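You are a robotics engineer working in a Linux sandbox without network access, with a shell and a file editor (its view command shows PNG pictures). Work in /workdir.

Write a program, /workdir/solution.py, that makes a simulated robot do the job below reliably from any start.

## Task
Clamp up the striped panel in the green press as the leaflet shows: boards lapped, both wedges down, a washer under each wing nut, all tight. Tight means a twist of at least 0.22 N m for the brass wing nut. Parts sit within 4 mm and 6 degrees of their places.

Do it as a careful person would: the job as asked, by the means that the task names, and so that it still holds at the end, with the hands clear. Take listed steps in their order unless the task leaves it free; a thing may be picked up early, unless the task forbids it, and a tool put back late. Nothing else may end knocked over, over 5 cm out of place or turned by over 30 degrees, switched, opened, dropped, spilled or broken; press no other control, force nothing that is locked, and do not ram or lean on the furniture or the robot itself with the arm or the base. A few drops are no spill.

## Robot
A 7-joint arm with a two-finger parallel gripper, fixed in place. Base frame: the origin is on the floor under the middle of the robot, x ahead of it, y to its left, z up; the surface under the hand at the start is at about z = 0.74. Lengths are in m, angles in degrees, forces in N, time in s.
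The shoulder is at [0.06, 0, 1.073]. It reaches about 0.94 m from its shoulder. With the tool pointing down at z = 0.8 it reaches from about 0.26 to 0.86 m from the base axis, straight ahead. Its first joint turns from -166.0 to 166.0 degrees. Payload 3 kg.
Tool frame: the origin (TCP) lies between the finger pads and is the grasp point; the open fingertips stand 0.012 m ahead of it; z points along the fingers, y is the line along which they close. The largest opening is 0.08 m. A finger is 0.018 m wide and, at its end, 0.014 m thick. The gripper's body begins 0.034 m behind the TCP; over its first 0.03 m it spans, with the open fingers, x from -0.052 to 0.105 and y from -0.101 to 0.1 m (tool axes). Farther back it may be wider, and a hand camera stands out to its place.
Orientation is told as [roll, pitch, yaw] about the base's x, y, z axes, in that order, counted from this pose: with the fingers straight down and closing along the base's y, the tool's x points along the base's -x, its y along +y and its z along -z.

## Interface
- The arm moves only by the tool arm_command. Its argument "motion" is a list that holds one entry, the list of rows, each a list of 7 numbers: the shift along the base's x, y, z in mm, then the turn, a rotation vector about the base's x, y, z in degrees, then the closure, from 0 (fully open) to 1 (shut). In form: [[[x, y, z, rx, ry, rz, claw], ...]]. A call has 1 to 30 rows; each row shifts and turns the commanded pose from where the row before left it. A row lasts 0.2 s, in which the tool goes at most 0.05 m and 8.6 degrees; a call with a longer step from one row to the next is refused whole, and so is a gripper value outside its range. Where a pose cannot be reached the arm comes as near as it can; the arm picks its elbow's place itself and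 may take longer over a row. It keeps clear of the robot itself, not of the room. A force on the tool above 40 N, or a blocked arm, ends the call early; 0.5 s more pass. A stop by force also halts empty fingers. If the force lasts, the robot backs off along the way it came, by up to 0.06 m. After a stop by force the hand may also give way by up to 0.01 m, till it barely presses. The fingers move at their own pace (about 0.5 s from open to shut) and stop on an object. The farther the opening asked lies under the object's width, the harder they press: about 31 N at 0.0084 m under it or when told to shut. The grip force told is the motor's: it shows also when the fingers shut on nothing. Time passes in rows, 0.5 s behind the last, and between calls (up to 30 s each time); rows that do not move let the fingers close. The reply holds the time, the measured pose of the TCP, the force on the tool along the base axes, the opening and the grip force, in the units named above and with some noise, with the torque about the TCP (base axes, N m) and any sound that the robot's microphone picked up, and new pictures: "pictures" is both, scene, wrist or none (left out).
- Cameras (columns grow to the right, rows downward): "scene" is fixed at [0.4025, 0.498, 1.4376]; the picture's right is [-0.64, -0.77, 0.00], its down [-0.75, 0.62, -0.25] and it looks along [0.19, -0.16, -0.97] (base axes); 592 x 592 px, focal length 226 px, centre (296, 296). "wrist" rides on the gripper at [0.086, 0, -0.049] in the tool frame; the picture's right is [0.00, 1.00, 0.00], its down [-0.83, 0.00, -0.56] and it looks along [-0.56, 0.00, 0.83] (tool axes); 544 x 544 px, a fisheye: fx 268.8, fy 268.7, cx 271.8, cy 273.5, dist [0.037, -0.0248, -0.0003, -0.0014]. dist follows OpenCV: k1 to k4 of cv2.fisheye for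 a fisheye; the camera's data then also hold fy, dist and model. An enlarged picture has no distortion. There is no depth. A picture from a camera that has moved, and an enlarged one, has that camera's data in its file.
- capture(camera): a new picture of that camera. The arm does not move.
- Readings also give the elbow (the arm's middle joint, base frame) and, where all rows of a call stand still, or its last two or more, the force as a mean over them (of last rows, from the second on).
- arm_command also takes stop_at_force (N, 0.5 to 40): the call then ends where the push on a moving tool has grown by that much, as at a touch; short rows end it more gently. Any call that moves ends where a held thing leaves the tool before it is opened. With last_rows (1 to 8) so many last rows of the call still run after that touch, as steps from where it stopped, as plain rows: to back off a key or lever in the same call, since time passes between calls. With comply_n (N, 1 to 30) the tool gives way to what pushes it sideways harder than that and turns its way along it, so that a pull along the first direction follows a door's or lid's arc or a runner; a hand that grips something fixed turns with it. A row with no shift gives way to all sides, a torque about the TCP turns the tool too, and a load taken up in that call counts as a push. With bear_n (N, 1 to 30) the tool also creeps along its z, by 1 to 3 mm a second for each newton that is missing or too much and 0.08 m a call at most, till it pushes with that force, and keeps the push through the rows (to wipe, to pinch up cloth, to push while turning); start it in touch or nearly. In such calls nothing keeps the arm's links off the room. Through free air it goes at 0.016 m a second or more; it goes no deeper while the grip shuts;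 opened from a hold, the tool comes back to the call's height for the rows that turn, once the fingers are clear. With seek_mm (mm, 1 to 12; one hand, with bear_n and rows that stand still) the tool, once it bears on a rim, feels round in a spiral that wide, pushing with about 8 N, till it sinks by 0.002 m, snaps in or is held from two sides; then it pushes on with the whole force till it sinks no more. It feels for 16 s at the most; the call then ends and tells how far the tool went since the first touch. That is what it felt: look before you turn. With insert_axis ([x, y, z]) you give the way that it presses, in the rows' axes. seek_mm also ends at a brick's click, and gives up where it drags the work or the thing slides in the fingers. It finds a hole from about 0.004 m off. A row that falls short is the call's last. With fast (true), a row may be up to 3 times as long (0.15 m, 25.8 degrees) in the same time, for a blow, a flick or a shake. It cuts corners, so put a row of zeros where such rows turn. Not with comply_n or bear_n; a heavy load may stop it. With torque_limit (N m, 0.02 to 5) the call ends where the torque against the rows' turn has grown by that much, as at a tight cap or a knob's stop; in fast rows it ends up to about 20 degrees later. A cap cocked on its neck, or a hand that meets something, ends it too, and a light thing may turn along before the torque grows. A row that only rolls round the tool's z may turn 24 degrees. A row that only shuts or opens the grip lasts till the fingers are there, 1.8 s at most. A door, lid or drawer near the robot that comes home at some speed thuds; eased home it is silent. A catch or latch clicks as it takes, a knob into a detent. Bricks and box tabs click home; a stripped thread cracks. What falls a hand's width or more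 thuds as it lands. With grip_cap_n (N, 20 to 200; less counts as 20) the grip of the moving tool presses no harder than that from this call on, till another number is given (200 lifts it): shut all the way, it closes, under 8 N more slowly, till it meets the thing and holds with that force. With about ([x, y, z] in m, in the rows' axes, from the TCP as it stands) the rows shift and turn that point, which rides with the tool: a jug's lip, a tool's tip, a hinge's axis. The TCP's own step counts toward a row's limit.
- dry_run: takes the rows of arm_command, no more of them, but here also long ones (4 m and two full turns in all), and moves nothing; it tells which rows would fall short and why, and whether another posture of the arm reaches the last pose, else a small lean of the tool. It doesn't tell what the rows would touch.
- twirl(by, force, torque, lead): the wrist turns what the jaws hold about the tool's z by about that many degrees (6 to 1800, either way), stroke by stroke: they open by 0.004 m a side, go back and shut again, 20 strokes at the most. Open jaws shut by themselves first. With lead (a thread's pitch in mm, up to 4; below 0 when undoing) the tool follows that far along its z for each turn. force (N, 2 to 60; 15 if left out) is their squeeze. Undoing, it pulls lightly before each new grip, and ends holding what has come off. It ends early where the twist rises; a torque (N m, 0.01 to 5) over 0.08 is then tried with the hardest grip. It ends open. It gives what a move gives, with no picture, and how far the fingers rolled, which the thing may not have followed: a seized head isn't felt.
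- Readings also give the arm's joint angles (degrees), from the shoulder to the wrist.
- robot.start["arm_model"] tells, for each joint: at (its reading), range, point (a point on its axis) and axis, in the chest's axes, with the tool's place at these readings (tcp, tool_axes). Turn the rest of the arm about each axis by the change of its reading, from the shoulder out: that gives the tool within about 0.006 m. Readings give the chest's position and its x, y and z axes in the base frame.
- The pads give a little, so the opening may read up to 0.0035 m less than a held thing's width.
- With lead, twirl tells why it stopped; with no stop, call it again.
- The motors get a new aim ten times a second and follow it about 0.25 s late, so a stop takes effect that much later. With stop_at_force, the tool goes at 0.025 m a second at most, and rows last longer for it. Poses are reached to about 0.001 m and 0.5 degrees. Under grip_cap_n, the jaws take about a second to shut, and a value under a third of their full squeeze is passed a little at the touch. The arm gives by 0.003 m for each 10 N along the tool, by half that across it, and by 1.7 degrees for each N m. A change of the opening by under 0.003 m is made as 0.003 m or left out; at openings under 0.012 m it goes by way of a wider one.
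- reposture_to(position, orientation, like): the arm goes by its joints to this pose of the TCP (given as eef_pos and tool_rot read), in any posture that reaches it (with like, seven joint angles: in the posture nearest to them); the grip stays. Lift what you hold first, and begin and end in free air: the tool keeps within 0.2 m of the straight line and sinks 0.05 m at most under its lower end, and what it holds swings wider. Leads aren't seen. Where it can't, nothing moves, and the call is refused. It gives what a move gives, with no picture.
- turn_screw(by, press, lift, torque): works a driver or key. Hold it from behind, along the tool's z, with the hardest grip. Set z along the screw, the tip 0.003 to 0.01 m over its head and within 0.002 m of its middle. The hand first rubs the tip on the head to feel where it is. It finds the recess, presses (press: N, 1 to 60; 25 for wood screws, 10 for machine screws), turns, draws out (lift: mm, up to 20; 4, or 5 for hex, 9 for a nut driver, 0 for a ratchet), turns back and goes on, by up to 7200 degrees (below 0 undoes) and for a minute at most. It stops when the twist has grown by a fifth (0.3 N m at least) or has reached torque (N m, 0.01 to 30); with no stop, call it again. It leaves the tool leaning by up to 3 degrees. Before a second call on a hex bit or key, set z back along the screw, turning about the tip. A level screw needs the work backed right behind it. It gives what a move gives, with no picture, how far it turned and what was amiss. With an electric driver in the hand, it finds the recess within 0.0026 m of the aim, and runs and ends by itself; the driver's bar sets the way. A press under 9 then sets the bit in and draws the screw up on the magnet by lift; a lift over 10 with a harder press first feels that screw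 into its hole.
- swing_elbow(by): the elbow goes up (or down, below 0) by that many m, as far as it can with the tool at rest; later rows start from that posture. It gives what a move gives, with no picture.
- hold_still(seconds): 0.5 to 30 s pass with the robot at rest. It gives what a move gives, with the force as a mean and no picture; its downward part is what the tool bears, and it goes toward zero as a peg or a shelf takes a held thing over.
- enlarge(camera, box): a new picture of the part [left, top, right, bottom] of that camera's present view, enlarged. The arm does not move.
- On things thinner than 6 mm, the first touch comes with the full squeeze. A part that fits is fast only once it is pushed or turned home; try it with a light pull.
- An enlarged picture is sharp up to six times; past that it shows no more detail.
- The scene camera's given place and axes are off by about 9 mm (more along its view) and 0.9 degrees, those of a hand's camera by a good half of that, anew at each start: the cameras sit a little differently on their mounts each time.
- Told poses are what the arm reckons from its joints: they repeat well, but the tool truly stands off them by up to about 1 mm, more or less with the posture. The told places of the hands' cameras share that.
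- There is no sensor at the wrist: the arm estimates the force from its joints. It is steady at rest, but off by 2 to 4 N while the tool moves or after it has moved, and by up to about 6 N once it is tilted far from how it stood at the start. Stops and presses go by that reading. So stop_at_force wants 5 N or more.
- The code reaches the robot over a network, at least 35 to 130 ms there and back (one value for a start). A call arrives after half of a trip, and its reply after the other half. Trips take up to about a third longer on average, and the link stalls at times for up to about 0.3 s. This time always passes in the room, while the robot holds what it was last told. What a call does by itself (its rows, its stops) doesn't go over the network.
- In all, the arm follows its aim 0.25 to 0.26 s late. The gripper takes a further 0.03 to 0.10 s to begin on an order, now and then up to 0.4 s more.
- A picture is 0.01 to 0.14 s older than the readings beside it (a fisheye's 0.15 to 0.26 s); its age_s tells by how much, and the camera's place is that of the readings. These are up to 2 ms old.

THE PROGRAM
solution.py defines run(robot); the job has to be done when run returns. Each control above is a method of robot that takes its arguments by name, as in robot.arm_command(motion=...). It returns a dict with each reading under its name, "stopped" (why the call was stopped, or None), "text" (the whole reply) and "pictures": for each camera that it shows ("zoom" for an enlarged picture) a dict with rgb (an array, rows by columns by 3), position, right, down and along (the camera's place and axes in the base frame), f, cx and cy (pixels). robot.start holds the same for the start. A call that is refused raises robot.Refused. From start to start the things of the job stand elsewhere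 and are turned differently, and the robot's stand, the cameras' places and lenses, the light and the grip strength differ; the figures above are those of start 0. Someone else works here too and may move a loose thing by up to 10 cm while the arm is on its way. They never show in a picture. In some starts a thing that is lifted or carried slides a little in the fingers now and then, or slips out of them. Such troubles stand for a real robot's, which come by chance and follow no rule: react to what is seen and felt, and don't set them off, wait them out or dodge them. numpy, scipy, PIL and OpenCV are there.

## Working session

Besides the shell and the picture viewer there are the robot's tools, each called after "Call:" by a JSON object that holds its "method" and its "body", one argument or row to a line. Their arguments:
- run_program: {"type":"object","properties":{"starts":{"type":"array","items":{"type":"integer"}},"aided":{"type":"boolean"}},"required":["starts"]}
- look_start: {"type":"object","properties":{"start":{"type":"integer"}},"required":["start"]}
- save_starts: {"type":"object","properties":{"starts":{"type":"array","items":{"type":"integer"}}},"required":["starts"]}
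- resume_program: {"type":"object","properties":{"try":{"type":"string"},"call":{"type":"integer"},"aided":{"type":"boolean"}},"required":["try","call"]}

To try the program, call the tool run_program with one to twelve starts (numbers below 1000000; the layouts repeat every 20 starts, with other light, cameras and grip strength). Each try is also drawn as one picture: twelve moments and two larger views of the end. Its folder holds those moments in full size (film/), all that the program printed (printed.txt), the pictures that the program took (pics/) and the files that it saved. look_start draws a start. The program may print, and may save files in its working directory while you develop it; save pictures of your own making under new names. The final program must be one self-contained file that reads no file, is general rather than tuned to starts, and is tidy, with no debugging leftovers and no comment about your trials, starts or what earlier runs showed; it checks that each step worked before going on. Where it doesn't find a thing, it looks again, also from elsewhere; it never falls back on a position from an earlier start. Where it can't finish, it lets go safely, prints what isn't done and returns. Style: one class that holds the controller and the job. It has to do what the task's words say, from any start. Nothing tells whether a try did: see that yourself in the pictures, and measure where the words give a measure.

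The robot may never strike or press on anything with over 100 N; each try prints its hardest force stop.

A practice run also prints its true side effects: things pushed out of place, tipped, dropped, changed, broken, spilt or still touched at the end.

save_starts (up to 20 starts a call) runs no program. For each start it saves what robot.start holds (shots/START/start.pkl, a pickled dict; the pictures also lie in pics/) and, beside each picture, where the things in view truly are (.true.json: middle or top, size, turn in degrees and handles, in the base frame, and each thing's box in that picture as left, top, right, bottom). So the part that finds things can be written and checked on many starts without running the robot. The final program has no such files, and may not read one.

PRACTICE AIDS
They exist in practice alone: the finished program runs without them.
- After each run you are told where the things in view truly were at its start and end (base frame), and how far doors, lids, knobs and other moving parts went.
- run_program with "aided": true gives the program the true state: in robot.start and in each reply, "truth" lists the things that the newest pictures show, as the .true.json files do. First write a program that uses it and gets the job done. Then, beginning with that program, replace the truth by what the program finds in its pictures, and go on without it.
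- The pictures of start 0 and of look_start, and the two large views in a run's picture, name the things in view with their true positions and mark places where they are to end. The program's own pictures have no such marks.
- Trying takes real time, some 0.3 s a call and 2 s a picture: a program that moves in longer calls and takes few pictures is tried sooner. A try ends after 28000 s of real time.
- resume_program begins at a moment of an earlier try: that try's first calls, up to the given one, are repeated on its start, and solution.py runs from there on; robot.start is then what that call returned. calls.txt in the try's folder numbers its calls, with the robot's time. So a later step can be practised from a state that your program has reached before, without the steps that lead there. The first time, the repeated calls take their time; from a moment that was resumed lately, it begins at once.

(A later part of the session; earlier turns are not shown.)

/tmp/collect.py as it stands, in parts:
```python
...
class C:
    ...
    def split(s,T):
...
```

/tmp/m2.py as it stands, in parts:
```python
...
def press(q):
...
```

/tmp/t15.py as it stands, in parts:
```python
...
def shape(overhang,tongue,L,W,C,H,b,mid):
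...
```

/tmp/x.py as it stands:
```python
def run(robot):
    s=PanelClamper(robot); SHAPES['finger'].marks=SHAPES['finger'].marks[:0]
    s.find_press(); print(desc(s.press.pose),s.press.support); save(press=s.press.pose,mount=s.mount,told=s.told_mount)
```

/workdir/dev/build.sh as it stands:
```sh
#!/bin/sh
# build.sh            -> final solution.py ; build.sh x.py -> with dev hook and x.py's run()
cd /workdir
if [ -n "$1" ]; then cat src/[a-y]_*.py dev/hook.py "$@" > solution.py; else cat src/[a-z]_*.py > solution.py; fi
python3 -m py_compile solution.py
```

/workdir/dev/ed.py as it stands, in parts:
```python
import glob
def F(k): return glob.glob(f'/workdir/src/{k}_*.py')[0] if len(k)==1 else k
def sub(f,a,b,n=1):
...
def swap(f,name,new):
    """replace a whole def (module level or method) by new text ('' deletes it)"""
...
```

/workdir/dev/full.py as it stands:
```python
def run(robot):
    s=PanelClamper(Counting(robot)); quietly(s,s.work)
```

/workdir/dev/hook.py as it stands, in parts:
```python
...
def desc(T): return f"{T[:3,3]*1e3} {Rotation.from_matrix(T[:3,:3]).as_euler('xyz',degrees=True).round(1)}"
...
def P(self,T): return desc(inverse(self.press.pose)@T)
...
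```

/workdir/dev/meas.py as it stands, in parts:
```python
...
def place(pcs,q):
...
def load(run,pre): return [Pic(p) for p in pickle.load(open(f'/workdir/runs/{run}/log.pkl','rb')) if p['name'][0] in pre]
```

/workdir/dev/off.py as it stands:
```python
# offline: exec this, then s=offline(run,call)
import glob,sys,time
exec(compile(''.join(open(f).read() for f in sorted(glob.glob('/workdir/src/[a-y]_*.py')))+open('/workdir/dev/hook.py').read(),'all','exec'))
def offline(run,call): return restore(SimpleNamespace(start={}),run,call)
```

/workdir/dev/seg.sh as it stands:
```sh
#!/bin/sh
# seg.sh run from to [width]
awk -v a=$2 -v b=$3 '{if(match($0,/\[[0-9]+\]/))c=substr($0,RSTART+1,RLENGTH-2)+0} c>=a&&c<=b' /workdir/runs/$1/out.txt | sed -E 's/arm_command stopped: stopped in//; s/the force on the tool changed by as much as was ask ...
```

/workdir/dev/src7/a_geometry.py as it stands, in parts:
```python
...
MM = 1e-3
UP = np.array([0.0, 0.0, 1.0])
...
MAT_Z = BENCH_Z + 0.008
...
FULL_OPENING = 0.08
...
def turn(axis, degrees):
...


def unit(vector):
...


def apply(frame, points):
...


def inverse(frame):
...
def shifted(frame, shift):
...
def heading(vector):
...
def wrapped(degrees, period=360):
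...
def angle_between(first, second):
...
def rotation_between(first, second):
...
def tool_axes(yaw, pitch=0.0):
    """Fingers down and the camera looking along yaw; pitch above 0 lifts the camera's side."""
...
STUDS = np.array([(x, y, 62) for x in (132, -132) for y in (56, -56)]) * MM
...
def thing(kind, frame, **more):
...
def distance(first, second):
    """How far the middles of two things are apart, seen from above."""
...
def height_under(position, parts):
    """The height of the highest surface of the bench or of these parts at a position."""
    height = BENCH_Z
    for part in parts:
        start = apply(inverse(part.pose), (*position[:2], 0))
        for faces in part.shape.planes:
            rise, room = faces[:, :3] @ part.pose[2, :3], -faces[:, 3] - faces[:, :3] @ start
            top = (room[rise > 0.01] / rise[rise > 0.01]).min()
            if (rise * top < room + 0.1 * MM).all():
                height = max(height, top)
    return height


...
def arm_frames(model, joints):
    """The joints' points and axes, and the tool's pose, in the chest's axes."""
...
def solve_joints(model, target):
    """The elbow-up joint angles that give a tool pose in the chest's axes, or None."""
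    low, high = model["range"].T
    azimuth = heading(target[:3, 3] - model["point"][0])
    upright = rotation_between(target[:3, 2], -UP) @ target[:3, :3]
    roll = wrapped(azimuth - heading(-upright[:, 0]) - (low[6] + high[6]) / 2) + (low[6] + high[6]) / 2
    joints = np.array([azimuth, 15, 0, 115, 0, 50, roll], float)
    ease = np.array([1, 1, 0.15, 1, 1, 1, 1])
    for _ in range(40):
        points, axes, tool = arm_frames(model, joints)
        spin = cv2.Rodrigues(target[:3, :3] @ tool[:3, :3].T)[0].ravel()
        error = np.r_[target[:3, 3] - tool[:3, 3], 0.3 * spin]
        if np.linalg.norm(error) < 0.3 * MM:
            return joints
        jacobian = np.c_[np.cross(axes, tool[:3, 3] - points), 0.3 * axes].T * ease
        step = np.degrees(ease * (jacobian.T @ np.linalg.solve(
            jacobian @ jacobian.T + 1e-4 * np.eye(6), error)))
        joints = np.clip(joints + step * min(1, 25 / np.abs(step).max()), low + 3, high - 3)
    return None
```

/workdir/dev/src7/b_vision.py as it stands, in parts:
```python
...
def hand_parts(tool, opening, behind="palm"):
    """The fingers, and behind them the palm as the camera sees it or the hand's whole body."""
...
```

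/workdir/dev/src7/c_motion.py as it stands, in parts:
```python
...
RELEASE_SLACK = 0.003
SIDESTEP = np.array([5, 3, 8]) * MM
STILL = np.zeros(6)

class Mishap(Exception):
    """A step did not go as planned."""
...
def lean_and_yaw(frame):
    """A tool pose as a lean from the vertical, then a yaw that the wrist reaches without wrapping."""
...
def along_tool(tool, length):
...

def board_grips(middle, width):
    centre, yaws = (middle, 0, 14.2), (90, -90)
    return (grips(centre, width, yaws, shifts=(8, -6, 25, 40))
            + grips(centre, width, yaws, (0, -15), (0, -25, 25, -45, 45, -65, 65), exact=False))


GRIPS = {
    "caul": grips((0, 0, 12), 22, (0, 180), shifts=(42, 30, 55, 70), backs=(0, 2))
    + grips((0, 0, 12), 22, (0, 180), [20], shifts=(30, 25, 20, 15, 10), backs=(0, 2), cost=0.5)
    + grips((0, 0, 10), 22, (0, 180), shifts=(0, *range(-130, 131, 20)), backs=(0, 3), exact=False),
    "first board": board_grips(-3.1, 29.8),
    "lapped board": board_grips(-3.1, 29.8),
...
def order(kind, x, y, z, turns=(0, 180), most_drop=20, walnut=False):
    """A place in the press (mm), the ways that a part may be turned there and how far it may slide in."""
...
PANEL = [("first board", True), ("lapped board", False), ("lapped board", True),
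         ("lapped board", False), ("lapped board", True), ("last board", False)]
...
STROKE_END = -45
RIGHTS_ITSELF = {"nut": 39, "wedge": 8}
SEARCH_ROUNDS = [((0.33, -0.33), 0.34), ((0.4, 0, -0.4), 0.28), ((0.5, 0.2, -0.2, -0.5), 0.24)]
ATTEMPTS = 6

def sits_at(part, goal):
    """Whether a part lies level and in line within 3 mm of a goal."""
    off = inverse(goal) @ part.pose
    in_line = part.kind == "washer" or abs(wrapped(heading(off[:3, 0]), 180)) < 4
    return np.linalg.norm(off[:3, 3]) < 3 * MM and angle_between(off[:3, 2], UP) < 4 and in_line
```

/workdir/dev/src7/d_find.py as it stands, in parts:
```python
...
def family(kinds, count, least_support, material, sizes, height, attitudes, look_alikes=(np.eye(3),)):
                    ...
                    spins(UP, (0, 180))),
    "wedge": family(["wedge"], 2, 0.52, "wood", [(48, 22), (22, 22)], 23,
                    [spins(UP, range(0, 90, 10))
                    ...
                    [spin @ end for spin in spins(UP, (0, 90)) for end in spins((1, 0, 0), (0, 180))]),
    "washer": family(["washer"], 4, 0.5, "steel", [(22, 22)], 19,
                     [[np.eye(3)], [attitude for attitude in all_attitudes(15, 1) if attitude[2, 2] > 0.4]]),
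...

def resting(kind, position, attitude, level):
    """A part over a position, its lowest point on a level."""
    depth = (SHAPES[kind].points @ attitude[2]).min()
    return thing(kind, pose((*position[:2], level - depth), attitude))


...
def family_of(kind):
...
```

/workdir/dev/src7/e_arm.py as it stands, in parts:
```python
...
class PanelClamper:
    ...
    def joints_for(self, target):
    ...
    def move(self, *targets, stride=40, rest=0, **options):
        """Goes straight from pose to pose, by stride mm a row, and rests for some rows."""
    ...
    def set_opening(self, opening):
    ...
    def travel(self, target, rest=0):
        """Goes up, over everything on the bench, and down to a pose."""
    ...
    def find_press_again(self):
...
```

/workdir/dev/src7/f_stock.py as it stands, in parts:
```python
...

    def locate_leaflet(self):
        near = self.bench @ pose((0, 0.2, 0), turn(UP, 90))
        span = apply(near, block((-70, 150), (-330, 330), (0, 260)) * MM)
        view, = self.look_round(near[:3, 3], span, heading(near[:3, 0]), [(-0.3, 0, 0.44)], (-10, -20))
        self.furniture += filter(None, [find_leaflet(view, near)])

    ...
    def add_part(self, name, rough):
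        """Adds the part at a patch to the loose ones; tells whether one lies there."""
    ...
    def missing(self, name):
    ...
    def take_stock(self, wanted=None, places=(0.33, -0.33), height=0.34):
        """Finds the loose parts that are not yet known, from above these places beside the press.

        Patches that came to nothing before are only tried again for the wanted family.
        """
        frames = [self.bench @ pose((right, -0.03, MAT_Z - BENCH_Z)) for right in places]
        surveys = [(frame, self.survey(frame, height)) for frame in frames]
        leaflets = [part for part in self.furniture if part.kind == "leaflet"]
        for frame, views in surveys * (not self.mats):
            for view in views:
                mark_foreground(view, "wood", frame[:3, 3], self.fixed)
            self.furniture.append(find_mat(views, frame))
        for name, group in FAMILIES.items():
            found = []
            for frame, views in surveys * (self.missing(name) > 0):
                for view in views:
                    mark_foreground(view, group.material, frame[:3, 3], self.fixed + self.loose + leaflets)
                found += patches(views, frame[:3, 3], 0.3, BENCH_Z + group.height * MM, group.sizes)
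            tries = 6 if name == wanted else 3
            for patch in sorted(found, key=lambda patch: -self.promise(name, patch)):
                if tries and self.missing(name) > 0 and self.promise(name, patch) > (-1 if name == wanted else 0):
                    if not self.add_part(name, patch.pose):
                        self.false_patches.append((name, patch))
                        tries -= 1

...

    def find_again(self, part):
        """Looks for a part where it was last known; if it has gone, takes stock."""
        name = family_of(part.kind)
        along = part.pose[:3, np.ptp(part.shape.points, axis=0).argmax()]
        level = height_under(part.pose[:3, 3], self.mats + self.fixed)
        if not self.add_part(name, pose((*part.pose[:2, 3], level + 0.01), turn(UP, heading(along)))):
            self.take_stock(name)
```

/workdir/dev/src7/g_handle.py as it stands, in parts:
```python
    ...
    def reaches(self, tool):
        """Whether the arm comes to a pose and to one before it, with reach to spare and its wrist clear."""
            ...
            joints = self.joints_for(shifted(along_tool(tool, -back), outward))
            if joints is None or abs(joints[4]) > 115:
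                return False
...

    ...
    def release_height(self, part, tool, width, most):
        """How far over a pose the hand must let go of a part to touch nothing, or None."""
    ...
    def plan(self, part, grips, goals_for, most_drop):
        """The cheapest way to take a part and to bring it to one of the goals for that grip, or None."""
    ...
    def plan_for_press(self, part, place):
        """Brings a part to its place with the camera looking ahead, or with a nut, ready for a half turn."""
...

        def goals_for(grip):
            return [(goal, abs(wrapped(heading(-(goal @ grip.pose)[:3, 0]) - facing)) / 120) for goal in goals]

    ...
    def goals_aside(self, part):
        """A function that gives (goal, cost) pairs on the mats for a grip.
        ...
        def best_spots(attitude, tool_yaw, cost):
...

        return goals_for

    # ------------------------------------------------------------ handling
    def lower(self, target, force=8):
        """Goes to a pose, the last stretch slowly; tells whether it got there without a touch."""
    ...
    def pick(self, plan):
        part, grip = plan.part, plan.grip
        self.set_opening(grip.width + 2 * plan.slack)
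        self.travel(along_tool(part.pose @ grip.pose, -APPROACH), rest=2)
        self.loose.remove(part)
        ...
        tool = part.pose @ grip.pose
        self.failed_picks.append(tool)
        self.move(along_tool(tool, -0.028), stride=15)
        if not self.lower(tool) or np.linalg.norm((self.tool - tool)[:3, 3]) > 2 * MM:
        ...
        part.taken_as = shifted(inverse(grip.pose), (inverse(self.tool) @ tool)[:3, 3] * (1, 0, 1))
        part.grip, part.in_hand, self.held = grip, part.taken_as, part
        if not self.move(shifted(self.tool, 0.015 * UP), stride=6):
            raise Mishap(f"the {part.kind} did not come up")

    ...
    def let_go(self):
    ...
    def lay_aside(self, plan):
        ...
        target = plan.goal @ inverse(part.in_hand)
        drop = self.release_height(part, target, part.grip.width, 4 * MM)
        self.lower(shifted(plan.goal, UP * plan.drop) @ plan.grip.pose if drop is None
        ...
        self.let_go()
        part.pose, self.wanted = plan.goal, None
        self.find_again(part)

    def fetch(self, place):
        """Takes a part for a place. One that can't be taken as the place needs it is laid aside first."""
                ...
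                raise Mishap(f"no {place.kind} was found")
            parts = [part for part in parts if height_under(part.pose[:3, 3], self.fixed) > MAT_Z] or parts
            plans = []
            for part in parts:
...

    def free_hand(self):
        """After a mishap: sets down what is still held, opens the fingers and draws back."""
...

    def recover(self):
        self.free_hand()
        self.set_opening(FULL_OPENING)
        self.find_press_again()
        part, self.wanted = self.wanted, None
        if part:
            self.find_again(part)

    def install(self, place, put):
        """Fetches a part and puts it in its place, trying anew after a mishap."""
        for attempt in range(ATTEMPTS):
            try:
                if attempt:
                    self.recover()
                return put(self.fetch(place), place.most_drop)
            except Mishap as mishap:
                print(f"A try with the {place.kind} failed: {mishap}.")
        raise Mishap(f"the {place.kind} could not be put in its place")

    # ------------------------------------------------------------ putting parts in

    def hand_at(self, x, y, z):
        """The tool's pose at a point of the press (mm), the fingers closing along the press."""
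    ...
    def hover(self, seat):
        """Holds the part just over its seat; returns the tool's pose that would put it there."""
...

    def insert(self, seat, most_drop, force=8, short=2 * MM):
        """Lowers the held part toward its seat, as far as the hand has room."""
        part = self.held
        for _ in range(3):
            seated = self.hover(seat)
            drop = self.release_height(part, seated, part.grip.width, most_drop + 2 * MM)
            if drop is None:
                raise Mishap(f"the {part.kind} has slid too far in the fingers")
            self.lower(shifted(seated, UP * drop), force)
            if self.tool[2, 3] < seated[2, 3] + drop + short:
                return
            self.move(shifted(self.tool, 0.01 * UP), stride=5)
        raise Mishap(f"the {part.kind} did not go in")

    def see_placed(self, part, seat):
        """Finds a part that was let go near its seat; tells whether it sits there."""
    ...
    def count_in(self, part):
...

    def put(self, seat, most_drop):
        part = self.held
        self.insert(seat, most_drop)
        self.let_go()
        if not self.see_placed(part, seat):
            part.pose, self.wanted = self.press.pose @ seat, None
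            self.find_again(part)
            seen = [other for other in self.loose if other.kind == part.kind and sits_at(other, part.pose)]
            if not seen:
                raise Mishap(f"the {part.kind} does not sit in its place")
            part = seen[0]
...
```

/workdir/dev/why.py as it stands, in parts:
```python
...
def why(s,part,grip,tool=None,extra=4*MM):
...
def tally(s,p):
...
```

```bash
cd /workdir && cat > /tmp/e1.py <<'EOF'
exec(open('/workdir/dev/ed.py').read())
import re
# A: family order
f=F('d'); s=open(f).read()
i=s.index('    "wedge": family('); j=s.index('    "washer": family('); k=s.index('}\n\n\ndef resting')
s=s[:i]+s[j:k]+s[i:j].replace('2, 0.52,','2, 0.6,')+s[k:]; open(f,'w').write(s)
sub('f','tries = 6 if name == wanted else 3','tries = 6 if name == wanted else 4')
# B
swap('f','find_again','''
    def find_again(self, part, stayed):
        """Takes stock to find a part; one that has probably stayed is first sought where it was last known."""
        name = family_of(part.kind)
        along = part.pose[:3, np.ptp(part.shape.points, axis=0).argmax()]
        level = height_under(part.pose[:3, 3], self.mats + self.fixed)
        rough = pose((*part.pose[:2, 3], level + 0.01), turn(UP, heading(along)))
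        if not (stayed and self.add_part(name, rough)):
            self.take_stock(name)
''')
sub('g','''        part.pose, self.wanted = plan.goal, None
        self.find_again(part)''','''        part.pose, self.wanted = plan.goal, None
        self.find_again(part, stayed=True)''')
swap('g','recover','''
    def recover(self):
        self.free_hand()
        self.set_opening(FULL_OPENING)
        self.find_press_again()
        part, self.wanted = self.wanted, None
        if part:
            self.find_again(part, stayed=self.on_press(part))

    def persist(self, what, action, *arguments):
        """Does something, and tries anew after a mishap."""
        for attempt in range(ATTEMPTS):
            try:
                if attempt:
                    self.recover()
                return action(*arguments)
            except Mishap as mishap:
                print(f"A try with the {what} failed: {mishap}.")
        raise Mishap(f"every try with the {what} failed")
''')
swap('g','install','''
    def install(self, place, put):
        """Fetches a part and puts it in its place, unless a try that seemed to fail has left it there."""
        def attempt():
            for part, seat in product(self.loose, place.seats):
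                if part.kind == place.kind and sits_at(part, self.press.pose @ seat):
                    self.loose.remove(part)
                    return self.count_in(part)
            return put(self.fetch(place), place.most_drop)

        return self.persist(place.kind, attempt)
''')
swap('g','put','''
    def put(self, seat, most_drop):
        part = self.held
        self.insert(seat, most_drop)
        self.let_go()
        if not self.see_placed(part, seat):
            part.pose = self.press.pose @ seat
            raise Mishap(f"the {part.kind} does not sit in its place")
        return self.count_in(part)
''')
sub('g','''            parts = [part for part in parts if height_under(part.pose[:3, 3], self.fixed) > MAT_Z] or parts
''','''            parts = list(filter(self.on_press, parts)) or parts
''')
sub('f','''    def locate_leaflet(self):''','''    def on_press(self, part):
        return height_under(part.pose[:3, 3], [self.press]) > MAT_Z

    def locate_leaflet(self):''')
swap('c','sits_at','''
def sits_at(part, goal):
    """Whether a part is upright and in line within 3 mm of a goal; wedges and nuts may be higher or lower."""
    off = inverse(goal) @ part.pose
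    below, above = {"wedge": (6, 15), "nut": (10, 2)}.get(part.kind, (2.5, 2.5))
    in_line = part.kind in ("washer", "nut") or abs(wrapped(heading(off[:3, 0]), 180)) < 4
    return (np.linalg.norm(off[:2, 3]) < 3 * MM and -below < off[2, 3] / MM < above
            and angle_between(off[:3, 2], UP) < 5 and in_line)
''')
# never lift the press
sub('g','''        part.grip, part.in_hand, self.held = grip, part.taken_as, part
        if not self.move(shifted(self.tool, 0.015 * UP), stride=6):
            raise Mishap(f"the {part.kind} did not come up")''','''        if not self.move(shifted(self.tool, 0.015 * UP), stride=5, stop_at_force=12):
            raise Mishap(f"the {part.kind} did not come up")
        part.grip, part.in_hand, self.held = grip, part.taken_as, part''')
# H
sub('g','''        self.set_opening(grip.width + 2 * plan.slack)
        self.travel(''','''        self.failed_picks.append(part.pose @ grip.pose)
        self.set_opening(grip.width + 2 * plan.slack)
        self.travel(''')
sub('g','''        self.failed_picks.append(tool)
        self.move(along''','''        self.move(along''')
sub('g','''            if joints is None or abs(joints[4]) > 115:''','''            if joints is None or joints[3] > 165 or abs(joints[4]) > 115 or not -190 < joints[6] < 100:''')
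# G
swap('g','insert','''
    def insert(self, seat, most_drop, force=8, short=2 * MM):
        """Lowers the held part toward its seat, as far as the hand has room. If it sticks, tries beside that."""
        part = self.held
        for aside in FEELERS:
            seated = self.hover(shifted(seat, (seat @ inverse(part.in_hand))[:3, :2] @ aside))
            drop = self.release_height(part, seated, part.grip.width, most_drop + 4 * MM)
            if drop is None:
                raise Mishap(f"the {part.kind} has slid too far in the fingers")
            self.lower(shifted(seated, UP * drop), force)
            if self.tool[2, 3] < seated[2, 3] + drop + short:
                return
            self.move(shifted(self.tool, 0.01 * UP), stride=5)
        raise Mishap(f"the {part.kind} did not go in")
''')
sub('c','''STILL = np.zeros(6)''','''FEELERS = np.array([(0, 0), (0, 0), (1.1, 0), (-1.1, 0), (0, 1), (0, -1)]) * MM
STILL = np.zeros(6)''')
# C, J
swap('c','grips','''
def grips(centre, width, yaws, pitches=(0,), shifts=(0,), backs=(0,), sides=(0,), rolls=(0,), cost=0.0,
          exact=True):
    """Tool poses in a part's axes (mm). Only an exact grip will do to put the part into the press.

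    Shifts go along the part, the first being the best; backs and sides move the pads off the centre.
    """
    return [SimpleNamespace(
        pose=pose((centre + shift * tool_axes(yaw)[:, 0]) * MM, tool_axes(yaw, pitch) @ turn((1, 0, 0), roll))
        @ pose((side * MM, 0, -back * MM)), width=width * MM, exact=exact,
        cost=cost + abs(pitch) / 30 + abs(roll) / 10 + abs(shift - shifts[0]) / 25 + (back + abs(side)) / 3)
        for yaw, pitch, shift, back, side, roll in product(yaws, pitches, shifts, backs, sides, rolls)]
''')
swap('c','board_grips','''
def board_grips(middle, width):
    """A board goes into the press held by its upper half. To move it, it may also be held by its full width."""
    top, yaws, pitches = (middle, 0, 14.2), (90, -90), (0, -15, 15, -30, 30)
    return (grips(top, width, yaws, shifts=(8, -6, 25))
            + grips(top, width, yaws, pitches, (0, -20, 20), exact=False)
            + grips((0, 0, 6), 36.5, yaws, pitches, (0, -25, 25, -45, 45, -65, 65), (0, 2, 4), cost=0.5, exact=False)
            + grips((0, 0, 6), 37.5, yaws, shifts=(0, -30, 30), backs=(0, 1.5), rolls=(-10, 10, -18, 18), cost=0.5,
                    exact=False))
''')
sub('c','''    + grips((0, 0, 10), 22, (0, 180), shifts=(0, *range(-130, 131, 20)), backs=(0, 3), exact=False),''',
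'''    + grips((0, 0, 10), 22, (0, 180), (0, -20, 20, -35, 35), (0, *range(-130, 131, 20)), (0, 3), exact=False),''')
sub('c','RIGHTS_ITSELF = {"nut": 39, "wedge": 8}','RIGHTS_ITSELF = {"nut": 44, "wedge": 12}\nASIDE_DROP = 6 * MM')
s=open(F('g')).read()
i=s.index('        def goals_for(grip):\n            options'); j=s.index('        return goals_for\n',i)
s=s[:i]+'''        def hand_fits(attitude, grip):
            tool = resting(part.kind, (0, 0), attitude, ASIDE_DROP).pose @ grip.pose
            return min(map(lowest, hand_parts(tool, grip.width + 2 * RELEASE_SLACK, "body"))) > 2.2 * MM

        def goals_for(grip):
            fingers = grip.pose[:3, 2]
            most = min(angle_between(fingers, -UP), RIGHTS_ITSELF.get(part.kind, 20))
            options = [(turn(unit(np.cross(fingers, -UP)), tilt), tilt / 3) for tilt in np.arange(0, most + 0.1, 2)]
            options = [option for option in options if hand_fits(option[0], grip)][:5]
            return [goal for attitude, cost in options or [(part.pose[:3, :3], 30)] for tool_yaw in range(0, 360, 90)
                    for goal in best_spots(turn(UP, -lean_and_yaw(pose(rotation=attitude) @ grip.pose)[1]) @ attitude,
                                           tool_yaw, cost)]

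'''+s[j:]
open(F('g'),'w').write(s)
sub('g','''            for part in parts:
                if not plans:
                    plans += filter(None, [self.plan(part, GRIPS[part.kind], self.goals_aside(part), 3 * MM)])
''','''            for part in reversed(parts):
                if not direct and all(plan.cost > 30 for plan in plans):
                    plans += filter(None, [self.plan(part, GRIPS[part.kind], self.goals_aside(part), ASIDE_DROP)])
''')
sub('g','drop = self.release_height(part, target, part.grip.width, 4 * MM)','drop = self.release_height(part, target, part.grip.width, ASIDE_DROP + MM)')
EOF
python3 /tmp/e1.py && dev/build.sh dev/full.py && cat > dev/plans.py <<'EOF'
exec(open('/workdir/dev/why.py').read())
import io,contextlib,os
def orders(): return [order('caul',0,y,8.3) for y in(56,-56)]+[order(k,-82.5+30.3*i,0,23.3,(0,),9,w) for i,(k,w) in enumerate(PANEL)]+[order('wedge',97.4,y,30,most_drop=8) for y in(22,-22)]+[order('caul',0,y,38.3) for y in(56,-56)]+[order('washer',x,y,48.4,range(0,360,15),8) for x,y,_ in STUDS/MM]+[order('nut',x,y,63.1,range(0,360,15),0) for x,y,_ in STUDS/MM]
def stock(run):
    cks=sorted(int(f.split('_')[-1][:-4]) for f in glob.glob(f'/workdir/runs/{run}/ck_*'))
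    if not cks: return None
    s=offline(run,cks[0])
    if s.missing('wedge') and os.path.exists(f'/workdir/runs/{run}/log.pkl'):
        for n in _pk.load(open(f'/workdir/runs/{run}/log.pkl','rb'))['notes']:
            if n['kind']=='wedge' and n['support']>.65 and s.missing('wedge') and all(distance(p,thing('wedge',n['pose']))>.01 for p in s.loose): s.loose.append(thing('wedge',n['pose'],walnut=False))
    return s
def play(s,upto=99):
    out=[]
    for o in orders()[:upto]:
        t=o.kind[0]
        for _ in range(4):
            parts=[p for p in s.loose if (p.kind,p.walnut)==(o.kind,o.walnut)]
            if not parts: t+=':MISSING'; p=None; break
            with contextlib.redirect_stdout(io.StringIO()):
                plans=[]
                for p in parts:
                    if all(q.risk>.8 for q in plans): plans+=filter(None,[s.plan_for_press(p,o)])
                direct=bool(plans)
                for p in reversed(parts):
                    if not direct and all(q.cost>30 for q in plans): plans+=filter(None,[s.plan(p,GRIPS[p.kind],s.goals_aside(p),ASIDE_DROP)])
            if not plans: t+=':NONE'; p=parts[0]; break
            q=min(plans,key=lambda q:q.cost); p=q.part
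            if direct: t+=(f'{q.drop*1e3:.0f}' if q.drop>.0005 else '')+(f'r{q.risk:.1f}' if q.risk>1.5 else ''); break
            t+=f'[c{q.cost:.0f} l{angle_between((p.pose@q.grip.pose)[:3,2],-UP):.0f} t{angle_between(q.goal[:3,2],UP):.0f} d{q.drop*1e3:.0f}]'; p.pose=q.goal
            if q.cost<30: p.pose=resting(p.kind,q.goal[:3,3],rotation_between(q.goal[:3,2],UP)@q.goal[:3,:3],MAT_Z).pose
        out.append(t)
        if p: s.loose.remove(p); p.pose=s.press.pose@shifted(o.seats[0],UP*{'wedge':-.0035,'nut':-.007}.get(o.kind,0)); s.count_in(p)
    return ' '.join(out)
if len(sys.argv)>1:
  for g in sys.argv[1:]:
    for r in sorted(glob.glob(f'/workdir/runs/{g}')):
        r=os.path.basename(r); s=stock(r); t0=time.time()
        if s: print(r[-2:],play(s),'%.0fs'%(time.time()-t0),flush=True)
EOF
(python3 dev/plans.py '028*' > /tmp/p1.txt 2>&1 & python3 dev/plans.py '030*5[1-8]' > /tmp/p2.txt 2>&1; wait); cat /tmp/p1.txt /tmp/p2.txt
```

```text
21 c16 c16 f[c7 l1 t0 d0]3 l7 l7 l7 l7 l7 w w:NONE c c[c9 l2 t0 d0] w2 w2 w2 w2 n n n n[c3 l1 t0 d0] 14s
22 c16 c16 f[c6 l0 t0 d0]3 l7 l7 l:MISSING l l7 w w c c w2 w2 w2 w2 n n n[c4 l19 t0 d0] n[c2 l0 t0 d0] 10s
23 c16 c16 f[c7 l0 t0 d0][c6 l0 t0 d0][c6 l0 t0 d0][c6 l0 t0 d0] l7 l7 l7 l7 l7 w w c c w2 w2 w2 w2r1.5 n n n n[c3 l9 t0 d0] 21s
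24 c16 c18 f3 l7 l7 l7 l7 l7 w w c c[c10 l20 t0 d0] w2 w[c2 l0 t0 d2][c3 l0 t0 d2][c3 l0 t0 d2][c3 l0 t0 d2] w2 w2 n n[c4 l6 t0 d0][c1 l0 t0 d0][c1 l0 t0 d0][c1 l0 t0 d0] n n[c3 l0 t0 d0] 49s
26 c16 c16 f[c6 l0 t0 d0]3 l7 l7 l7 l7 l7 w w[c4 l13 t0 d0] c c w2 w2 w2 w2 n n n[c3 l0 t0 d0] n[c44 l23 t124 d2][c22 l37 t30 d5] 21s
all:1964: UserWarning: Gimbal lock detected. Setting third angle to zero since it is not possible to uniquely determine all angles.
28 c16 c16 f3 l7 l7 l[c7 l15 t0 d0]7 l:MISSING l3 w w c c[c9 l1 t0 d0] w2 w2 w2 w2 n n[c3 l7 t0 d0] n[c38 l1 t124 d0][c23 l34 t34 d4] n:NONE 19s
29 c16 c16 f[c7 l0 t0 d0]3 l7 l7 l[c6 l15 t0 d0]7 l7 l7 w w c c[c6 l0 t0 d0] w2 w2 w2 w2 n n n n[c2 l0 t0 d0] 21s
30 c16 c16 f[c6 l0 t0 d0]3 l7 l7 l[c14 l11 t8 d5]7 l7 l7 w w c c w2 w2 w2 w2 n n n nr2.3 13s
51 c16 c16 f3 l7 l7 l[c8 l1 t0 d0]7 l7 l7 w w:MISSING c c[c8 l0 t0 d0] w2 w2 w2 w2 n n[c4 l9 t0 d0] n[c3 l3 t0 d0] n[c3 l0 t0 d0] 19s
52 c16 c16 f[c7 l0 t0 d0]3 l7 l7 l[c9 l15 t0 d0]7 l7 l7 w w[c8 l15 t0 d3] c c w2 w2 w2 w2 n n n[c4 l0 t0 d0] n[c43 l14 t124 d1][c25 l49 t38 d1] 18s
53 c16 c16 f3 l7 l7 l7 l7 l7 w[c7 l50 t0 d0] w[c37 l15 t90 d0][c5 l20 t0 d0] c c[c6 l2 t0 d0] w2 w2 w2 w2 n n[c2 l0 t0 d0] n[c39 l1 t124 d0][c25 l52 t38 d0] n[c39 l1 t124 d0][c25 l52 t38 d0] 28s
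55 c16 c16 f3 l7 l7 l7 l7 l7 w w[c38 l24 t86 d0][c6 l32 t0 d0] c cr1.8 w2 w2 w2 w2 n n n n[c3 l0 t0 d0] 13s
56 c16 c16 f3 l7 l7 l[c8 l24 t2 d0]7 l7 l7 w:MISSING w:MISSING c c w2 w[c1 l0 t0 d2][c3 l0 t0 d2][c3 l0 t0 d2][c3 l0 t0 d2] w2 w2 n n[c1 l0 t0 d0][c0 l0 t0 d0][c0 l0 t0 d0][c0 l0 t0 d0] n[c3 l0 t0 d0] n[c39 l1 t124 d0][c25 l31 t36 d5] 44s
57 c16 c16 f3 l7 l7 l[c6 l6 t0 d2]7 l7 l7 w w[c7 l7 t4 d5] c c[c9 l20 t0 d0][c5 l0 t0 d0] w2 w[c2 l0 t0 d2][c3 l0 t0 d2][c3 l0 t0 d2][c3 l0 t0 d2] w2 w2 n n[c3 l0 t0 d0][c1 l0 t0 d0][c1 l0 t0 d0][c1 l0 t0 d0] n nr1.9 57s
58 c16 c16 f3 l7 l7 l7 l7 l7 w w c c[c7 l0 t0 d0] w2 w2 w2 w2 n n n n[c2 l0 t0 d0] 11s
```

```bash
cd /workdir && dev/seg.sh 030_start55 500 527 220 | head -20; dev/seg.sh 030_start57 400 440 220 | head -20; cat > /tmp/t.py <<'EOF'
import sys; sys.argv=sys.argv[:1]
exec(open('/workdir/dev/plans.py').read())
for r in ['028_start23','028_start24','030_start56','030_start57']:
    s=stock(r); print(r,desc(s.press.pose))
    for x,y,_ in STUDS/MM:
        T=s.hand_at(x,y,60); print('  ',np.linalg.norm(T[:2,3]).round(3),s.joints_for(T))
    T=s.press.pose@order('first board',-82.5,0,23.3).seats[0]
    for g in GRIPS['first board'][:6:3]: print('   fb',s.joints_for(T@g.pose))
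EOF
python3 /tmp/t.py; grep -n "would meet" runs/030_start55/calls.txt | head -3 | cut -c1-400; sed -n 505,513p runs/030_start55/calls.txt | cut -c1-300
```

```text
 [503] insert [97.12 23.08 48.4 ] [-179.9 -0.4 -90.1] [0.8 -2.8 2.4] Tz 0.07 open 25.2
== call 505 t=743 cpu=66 real=1235 wedge
 wedge True [97.4 22. 26.6] [0. 0. -0.]
 plan wedge [-166.01 -134.23 -6.75] [-12.9 86.4 -13.4] none
 plan wedge [-166.01 -134.23 -6.75] [-12.9 86.4 -13.4] grip [-6.58 0. 9.61] [0. 70. 0.] slack 5.0 drop 0.0 risk 0.8 cost 37.7 to [-292.48 -127.03 0.23] [-11.8 86.4 168.6]
 [511] extra: {'out of reach, approached as far as the arm can': "row 15 (row 15: the arm would meet the robot's body; short by 0.018 m and 5.0 degrees)"}
 [513] extra: {'out of reach, approached as far as the arm can': "row 6 (row 6: the arm would meet the robot's body; short by 0.008 m and 3.0 degrees)"}
A try with the wedge failed: the arm did not reach its goal.
 press moved [-0.69 -0.16] sup 0.76
 plan wedge [-165.32 -134.07 -6.75] [-12.9 86.4 -13.4] none
 plan wedge [-165.32 -134.07 -6.75] [-12.9 86.4 -13.4] grip [-6.58 0. 9.61] [0. 70. 0.] slack 5.0 drop 0.0 risk 0.8 cost 37.7 to [-291.79 -126.87 0.23] [-11.8 86.4 168.6]
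 [523] extra: {'out of reach, approached as far as the arm can': "row 13 (row 13: the arm would meet the robot's body; short by 0.016 m and 6.0 degrees)"}
 [525] extra: {'out of reach, approached as far as the arm can': "row 5 (row 5: the arm would meet the robot's body; short by 0.005 m and 2.0 degrees)"}
A try with the wedge failed: the arm did not reach its goal.
 press moved [0.12 -0.07] sup 0.74
 plan wedge [-165.49 -133.93 -6.75] [-12.9 86.4 -13.5] none
 plan wedge [-165.49 -133.93 -6.75] [-12.9 86.4 -13.5] grip [-6.58 0. 9.61] [0. 70. 0.] slack 5.0 drop 0.0 risk 0.8 cost 37.7 to [-291.96 -126.68 0.23] [-11.8 86.4 168.6]
 [407] insert [96.97 21.67 51.6 ] [-180. 0. -90.] [-2.8 2.5 6.6] Tz 0.22 open 25.1
== call 409 t=624 cpu=53 real=1024 wedge
 wedge True [97.4 22. 26.8] [0. 0. 0.]
 plan wedge [-165.6 -188.88 -6.75] [-1.7 86.5 -19.7] none
 plan wedge [-165.6 -188.88 -6.75] [-1.7 86.5 -19.7] grip [-2.95 0. 12.52] [180. 80. 180.] slack 5.0 drop 0.0 risk 0.2 cost 34.6 to [-294.37 -107.44 0.12] [-2.3 86.6 178.4]
 [416] row 8: the arm was blocked (arm near the robot's body); the [0.3931, 0.0491, 0.8395] [-0.5, -0.2, 0.0] [0.22, -0.07, 0.05] 0.0319
A try with the wedge failed: the arm was stopped on its way: stopped in row 8: the arm was blocked (arm near the robot's body); the commanded pose is now the measured one.
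 press moved [-0.1 -0.18] sup 0.83
 plan wedge [-165.87 -188.3 -6.75] [-1.7 86.5 -19.8] none
 plan wedge [-165.87 -188.3 -6.75] [-1.7 86.5 -19.8] grip [-2.95 0. 12.52] [180. 80. 180.] slack 5.0 drop 0.0 risk 0.2 cost 34.6 to [-294.44 -106.56 0.12] [-2.3 86.6 178.2]
 [428] again [0.98 0.24 -0.27] rot 0.1 sup 0.86
 [437] in hand [0.23 -0.05 0.97] [-0.05 0.73 -0.02] sup [0.95 0.95 0.95 0.95 0.95 0.95] open 22.0 
 [438] row 10: the force on the tool changed by as much as was ask [0.567, 0.0975, 0.7652] [-0.4, 2.8, 2.6] [-0.23, 0.03, 0.31] 0.022
028_start23 [476.97 117.05 758.69] [ -0.   -0.  -84.2]
   0.546 [ -1.01  17.72  -0.   139.78  -0.01  22.51  -6.79]
   0.435 [ -3.04   5.93  -0.   160.18  -0.01  13.89  -8.81]
   0.578 [ 28.95  22.01  -0.   132.1   -0.01  25.9   23.18]
   0.475 [ 34.91  11.14  -0.   151.36  -0.01  17.51  29.14]
   fb [ 26.71  17.63  -0.   146.27  -0.04  16.15  20.96]
   fb [  26.     19.05   -0.    143.49   -0.04   17.51 -159.74]
028_start24 [423.06 179.81 759.69] [  0.1   0.1 -86.7]
   0.489 [  6.86  11.54   0.   150.41  -0.    18.05   3.54]
   0.377 [  8.11  -0.44   0.   170.14   0.01  10.29   4.78]
   0.567 [ 37.44  21.01  -0.   133.51  -0.01  25.47  34.12]
   0.474 [ 45.84  11.52  -0.   150.37  -0.01  18.11  42.53]
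   fb [ 37.12  16.51   0.   148.08   0.05  15.27  33.74]
   fb [  35.98   17.78    0.    145.66    0.07   16.42 -147.4 ]
030_start56 [414.65 263.91 759.76] [ -0.    0.1 -81.1]
   0.511 [ 18.26  14.07  -0.   146.01   0.    19.91   9.35]
   0.4 [ 21.3    2.33  -0.   165.76   0.01  11.91  12.38]
   0.604 [ 45.96  25.92  -0.   124.74  -0.    29.34  37.05]
   0.513 [ 54.11  16.43  -0.   141.75   0.    21.81  45.2 ]
   fb [ 46.14  20.66   0.   140.06   0.18  19.26  37.06]
   fb [  45.02   21.94    0.    137.61    0.17   20.44 -144.05]
030_start57 [ 422.68 -193.47  759.45] [  -0.     0.  -135.6]
   0.491 [-46.65  13.55   0.   146.97   0.    19.48  -1.1 ]
   0.38 [-47.01   1.6    0.   166.98   0.01  11.41  -1.46]
   0.574 [-15.86  20.87   0.   133.94   0.    25.2   29.69]
   0.482 [ -8.31  10.76   0.   151.75   0.    17.49  37.24]
   fb [-16.98  16.43   0.   148.29   0.11  15.28  28.46]
   fb [ -17.96   17.8     0.    145.7     0.1    16.5  -152.5 ]
505 742.9 s arm_command
506 744.1 s arm_command
507 745.7 s arm_command
508 749.4 s arm_command
509 750.5 s arm_command
510 753.2 s arm_command
511 757.1 s arm_command
512 758.8 s arm_command
513 760.6 s arm_command
```

```bash
cd /workdir && cat > /tmp/t.py <<'EOF'
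import sys; sys.argv=sys.argv[:1]
exec(open('/workdir/dev/plans.py').read())
def mk(s,p,e): return s.press.pose@pose(np.array(p)*MM,Rotation.from_euler('xyz',e,degrees=True).as_matrix())
def info(s,T):
    j=s.joints_for(T)
    if j is None: return 'none'
    pts=apply(s.chest,arm_frames(s.arm,j)[0]); return f'tcp r {np.linalg.norm(T[:2,3]):.3f} j {j} wrist {pts[5]*1e3} r {np.linalg.norm(pts[5][:2]):.3f}'
s=stock('030_start55'); T=mk(s,[-166,-134,-6.75],[-12.9,86.4,-13.4])@pose(np.array([-6.58,0,9.61])*MM,turn((0,1,0),70))
for b in (0,.045): print(info(s,along_tool(T,-b)))
print(info(s,shifted(along_tool(T,-.045),UP*.07)))
s=stock('030_start57'); T=mk(s,[-165.6,-188.9,-6.75],[-1.7,86.5,-19.7])@pose(np.array([-2.95,0,12.5])*MM,Rotation.from_euler('xyz',[180,80,180],degrees=True).as_matrix())
for b in (0,.045): print(info(s,along_tool(T,-b)))
print(info(s,pose([0.3931, 0.0491, 0.8395],T[:3,:3])))
s=stock('028_start24'); print(info(s,s.hand_at(132,-56,60)))
print(s.chest[:3,3], s.arm['point'])
s=stock('028_start23'); p=[q for q in s.loose if q.kind=='first board'][0]; tally(s,p)
for g in GRIPS['first board'][:6]: print(info(s,p.pose@g.pose))
EOF
python3 /tmp/t.py
```

```text
tcp r 0.492 j [  90.91   32.04   -0.19  123.19  -18.25   45.93 -201.37] wrist [ 53.86 473.25 982.93] r 0.476
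tcp r 0.505 j [  92.29   28.11   -0.13  121.38  -16.1    51.63 -202.74] wrist [  41.47  487.29 1023.89] r 0.489
tcp r 0.505 j [  92.66   19.6    -0.1   121.99  -14.52   59.31 -204.99] wrist [  38.17  486.41 1093.37] r 0.488
tcp r 0.401 j [   2.59   19.82    2.2   165.29   -9.2   -11.25 -192.7 ] wrist [291.92  20.39 952.44] r 0.293
tcp r 0.396 j [  -9.74    7.65   18.78  169.17    8.31   -2.62 -206.  ] wrist [284.85  38.32 997.93] r 0.287
none
tcp r 0.377 j [  8.11  -0.44   0.   170.14   0.01  10.29   4.78] wrist [ 287.58   32.35 1026.38] r 0.289
[0.   0.   1.07] [[ 0.06  0.    0.  ]
 [ 0.06  0.    0.  ]
 [-0.07  0.03  0.28]
 [-0.01 -0.01  0.32]
 [ 0.33 -0.17  0.21]
 [ 0.33 -0.17  0.21]
 [ 0.41 -0.21  0.1 ]]
first board [-208.28   68.63   -5.04] [ 0.4  0.  -2.4] r 0.570
  exact {'body/press': 6}
  other {'body/press': 54, 'ok': 29, 'finger/mat': 176, 'body/wedge': 3, 'body/leaflet': 2, 'finger/bench': 24}
tcp r 0.615 j [ 36.23  33.54  -0.01 122.3   -0.46  23.84  33.24] wrist [443.98 281.18 974.22] r 0.526
tcp r 0.627 j [ 35.48  34.78  -0.01 119.76  -0.43  25.15  32.45] wrist [457.25 282.98 974.3 ] r 0.538
tcp r 0.600 j [ 37.18  32.1   -0.01 125.29  -0.5   22.3   34.24] wrist [427.94 278.94 974.12] r 0.511
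tcp r 0.628 j [  35.38   34.94   -0.01  119.41   -0.42   25.32 -147.65] wrist [459.04 283.19 974.31] r 0.539
tcp r 0.616 j [  36.12   33.7    -0.01  121.97   -0.45   24.01 -146.87] wrist [445.76 281.39 974.23] r 0.527
tcp r 0.643 j [  34.51   36.52   -0.01  116.21   -0.39   26.96 -148.55] wrist [475.21 285.33 974.41] r 0.554
```

```bash
cd /workdir && cat > /tmp/e2.py <<'EOF'
exec(open('/workdir/dev/ed.py').read())
sub('g','joints is None or joints[3] > 165 or abs','joints is None or abs')
sub('a','joints = np.array([azimuth, 15, 0, 115, 0, 50, roll], float)','joints = np.array([azimuth, 15, 0, 115, 2, 50, roll], float)')
EOF
python3 /tmp/e2.py; cat > /tmp/t.py <<'EOF'
import sys; sys.argv=sys.argv[:1]
exec(open('/workdir/dev/plans.py').read())
s=stock('028_start23')
for p in s.loose+s.furniture: print(p.kind,P(s,p.pose),getattr(p,'support',0))
T=s.press.pose@order('first board',-82.5,0,23.3).seats[0]; p=[q for q in s.loose if q.kind=='first board'][0]
print([why(s,p,g,shifted(T@g.pose,UP*.008)) for g in GRIPS['first board'][:6]])
for r in (.38,.37,.36,.35,.34,.33,.32,.3): print(r,s.joints_for(pose((r,0.0,.82),tool_axes(0))))
EOF
python3 /tmp/t.py
```

```text
caul [371.66  -5.79  -3.86] [-0.   0.1 88.3] 0.7470210016183255
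caul [275.81  -2.9   -3.85] [ 0.5  0.1 88.4] 0.6745275059829147
caul [323.74  -4.38  -3.75] [ 0.3  0.2 88.3] 0.7353465152040376
caul [228.02  -1.5   -3.51] [ 0.9  0.1 88.4] 0.7560047910018445
first board [-208.28   68.63   -5.04] [ 0.4  0.  -2.4] 0.588650532019084
lapped board [-336.3    74.15   -4.91] [ 0.4  0.3 -2.4] 0.569477669650923
last board [-344.99  -52.88   -4.39] [ 0.1 -0.1 87.6] 0.7506111396396133
lapped board [-272.31   70.96   -4.4 ] [ 0.4  0.2 -2.4] 0.6194179524658838
lapped board [-334.35 -158.45   -4.49] [-0.   0.2 99.5] 0.6684461661900534
lapped board [-433.49   71.47   -5.11] [   0.9   20.3 -179.2] 0.5904255903050882
washer [434.56  12.07  -1.96] [-0.   0.1 83.5] 0.9217685848573175
washer [435.81  51.7   -1.97] [-0.1 -0.  82.7] 0.9163948376359643
washer [438.48 130.66  -2.08] [-0.   0.1 85.7] 0.911557569779042
washer [437.15  91.17  -1.94] [-0.   0.1 84.3] 0.9048227626999975
nut [429.52 -51.46  -6.46] [ 0.4 -0.1  0.5] 0.7916087811225013
nut [ 430.53 -105.88   -6.54] [ -0.3   0.  178.2] 0.7635647172635639
nut [ 429.21 -145.54   -6.24] [  0.1  -0.1 178.3] 0.7807169740824059
nut [ 420.62 -182.86  -13.81] [  -0.1    0.  -177. ] 0.7218393811151614
wedge [-217.15  -59.12   14.7 ] [  0.2  -0.  177.5] 0.8274542115100829
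wedge [-208.91  -99.5    14.89] [   0.2    0.  -161.1] 0.9487195528768723
wall [619.99   0.01 -18.95] [0. 0. 0.] 0
wall [-620.01    0.01  -18.42] [ -0.  -0. 180.] 0
leaflet [ 33.62 209.81 -18.05] [ 0.2  0.2 91. ] 0.9269157827238814
mat [337.47  -3.12 -10.83] [ 0.  0. -1.] 1.789516642689705
mat [-308.08   -3.74  -10.56] [ 0.  0. -2.] 1.980975329875946
washer bars [434.56  12.07  -2.86] [ 0.  -0.  84.2] 0
washer bars [435.81  51.7   -2.84] [ 0.  -0.  84.2] 0
washer bars [438.48 130.66  -2.78] [ 0.  -0.  84.2] 0
washer bars [437.15  91.17  -2.81] [ 0.  -0.  84.2] 0
['ok', 'ok', 'ok', 'ok', 'ok', 'ok']
0.38 [  0.01  -0.35   0.   169.83   0.04  10.52  -0.02]
0.37 None
0.36 None
0.35 None
0.34 None
0.33 None
0.32 None
0.3 None
```

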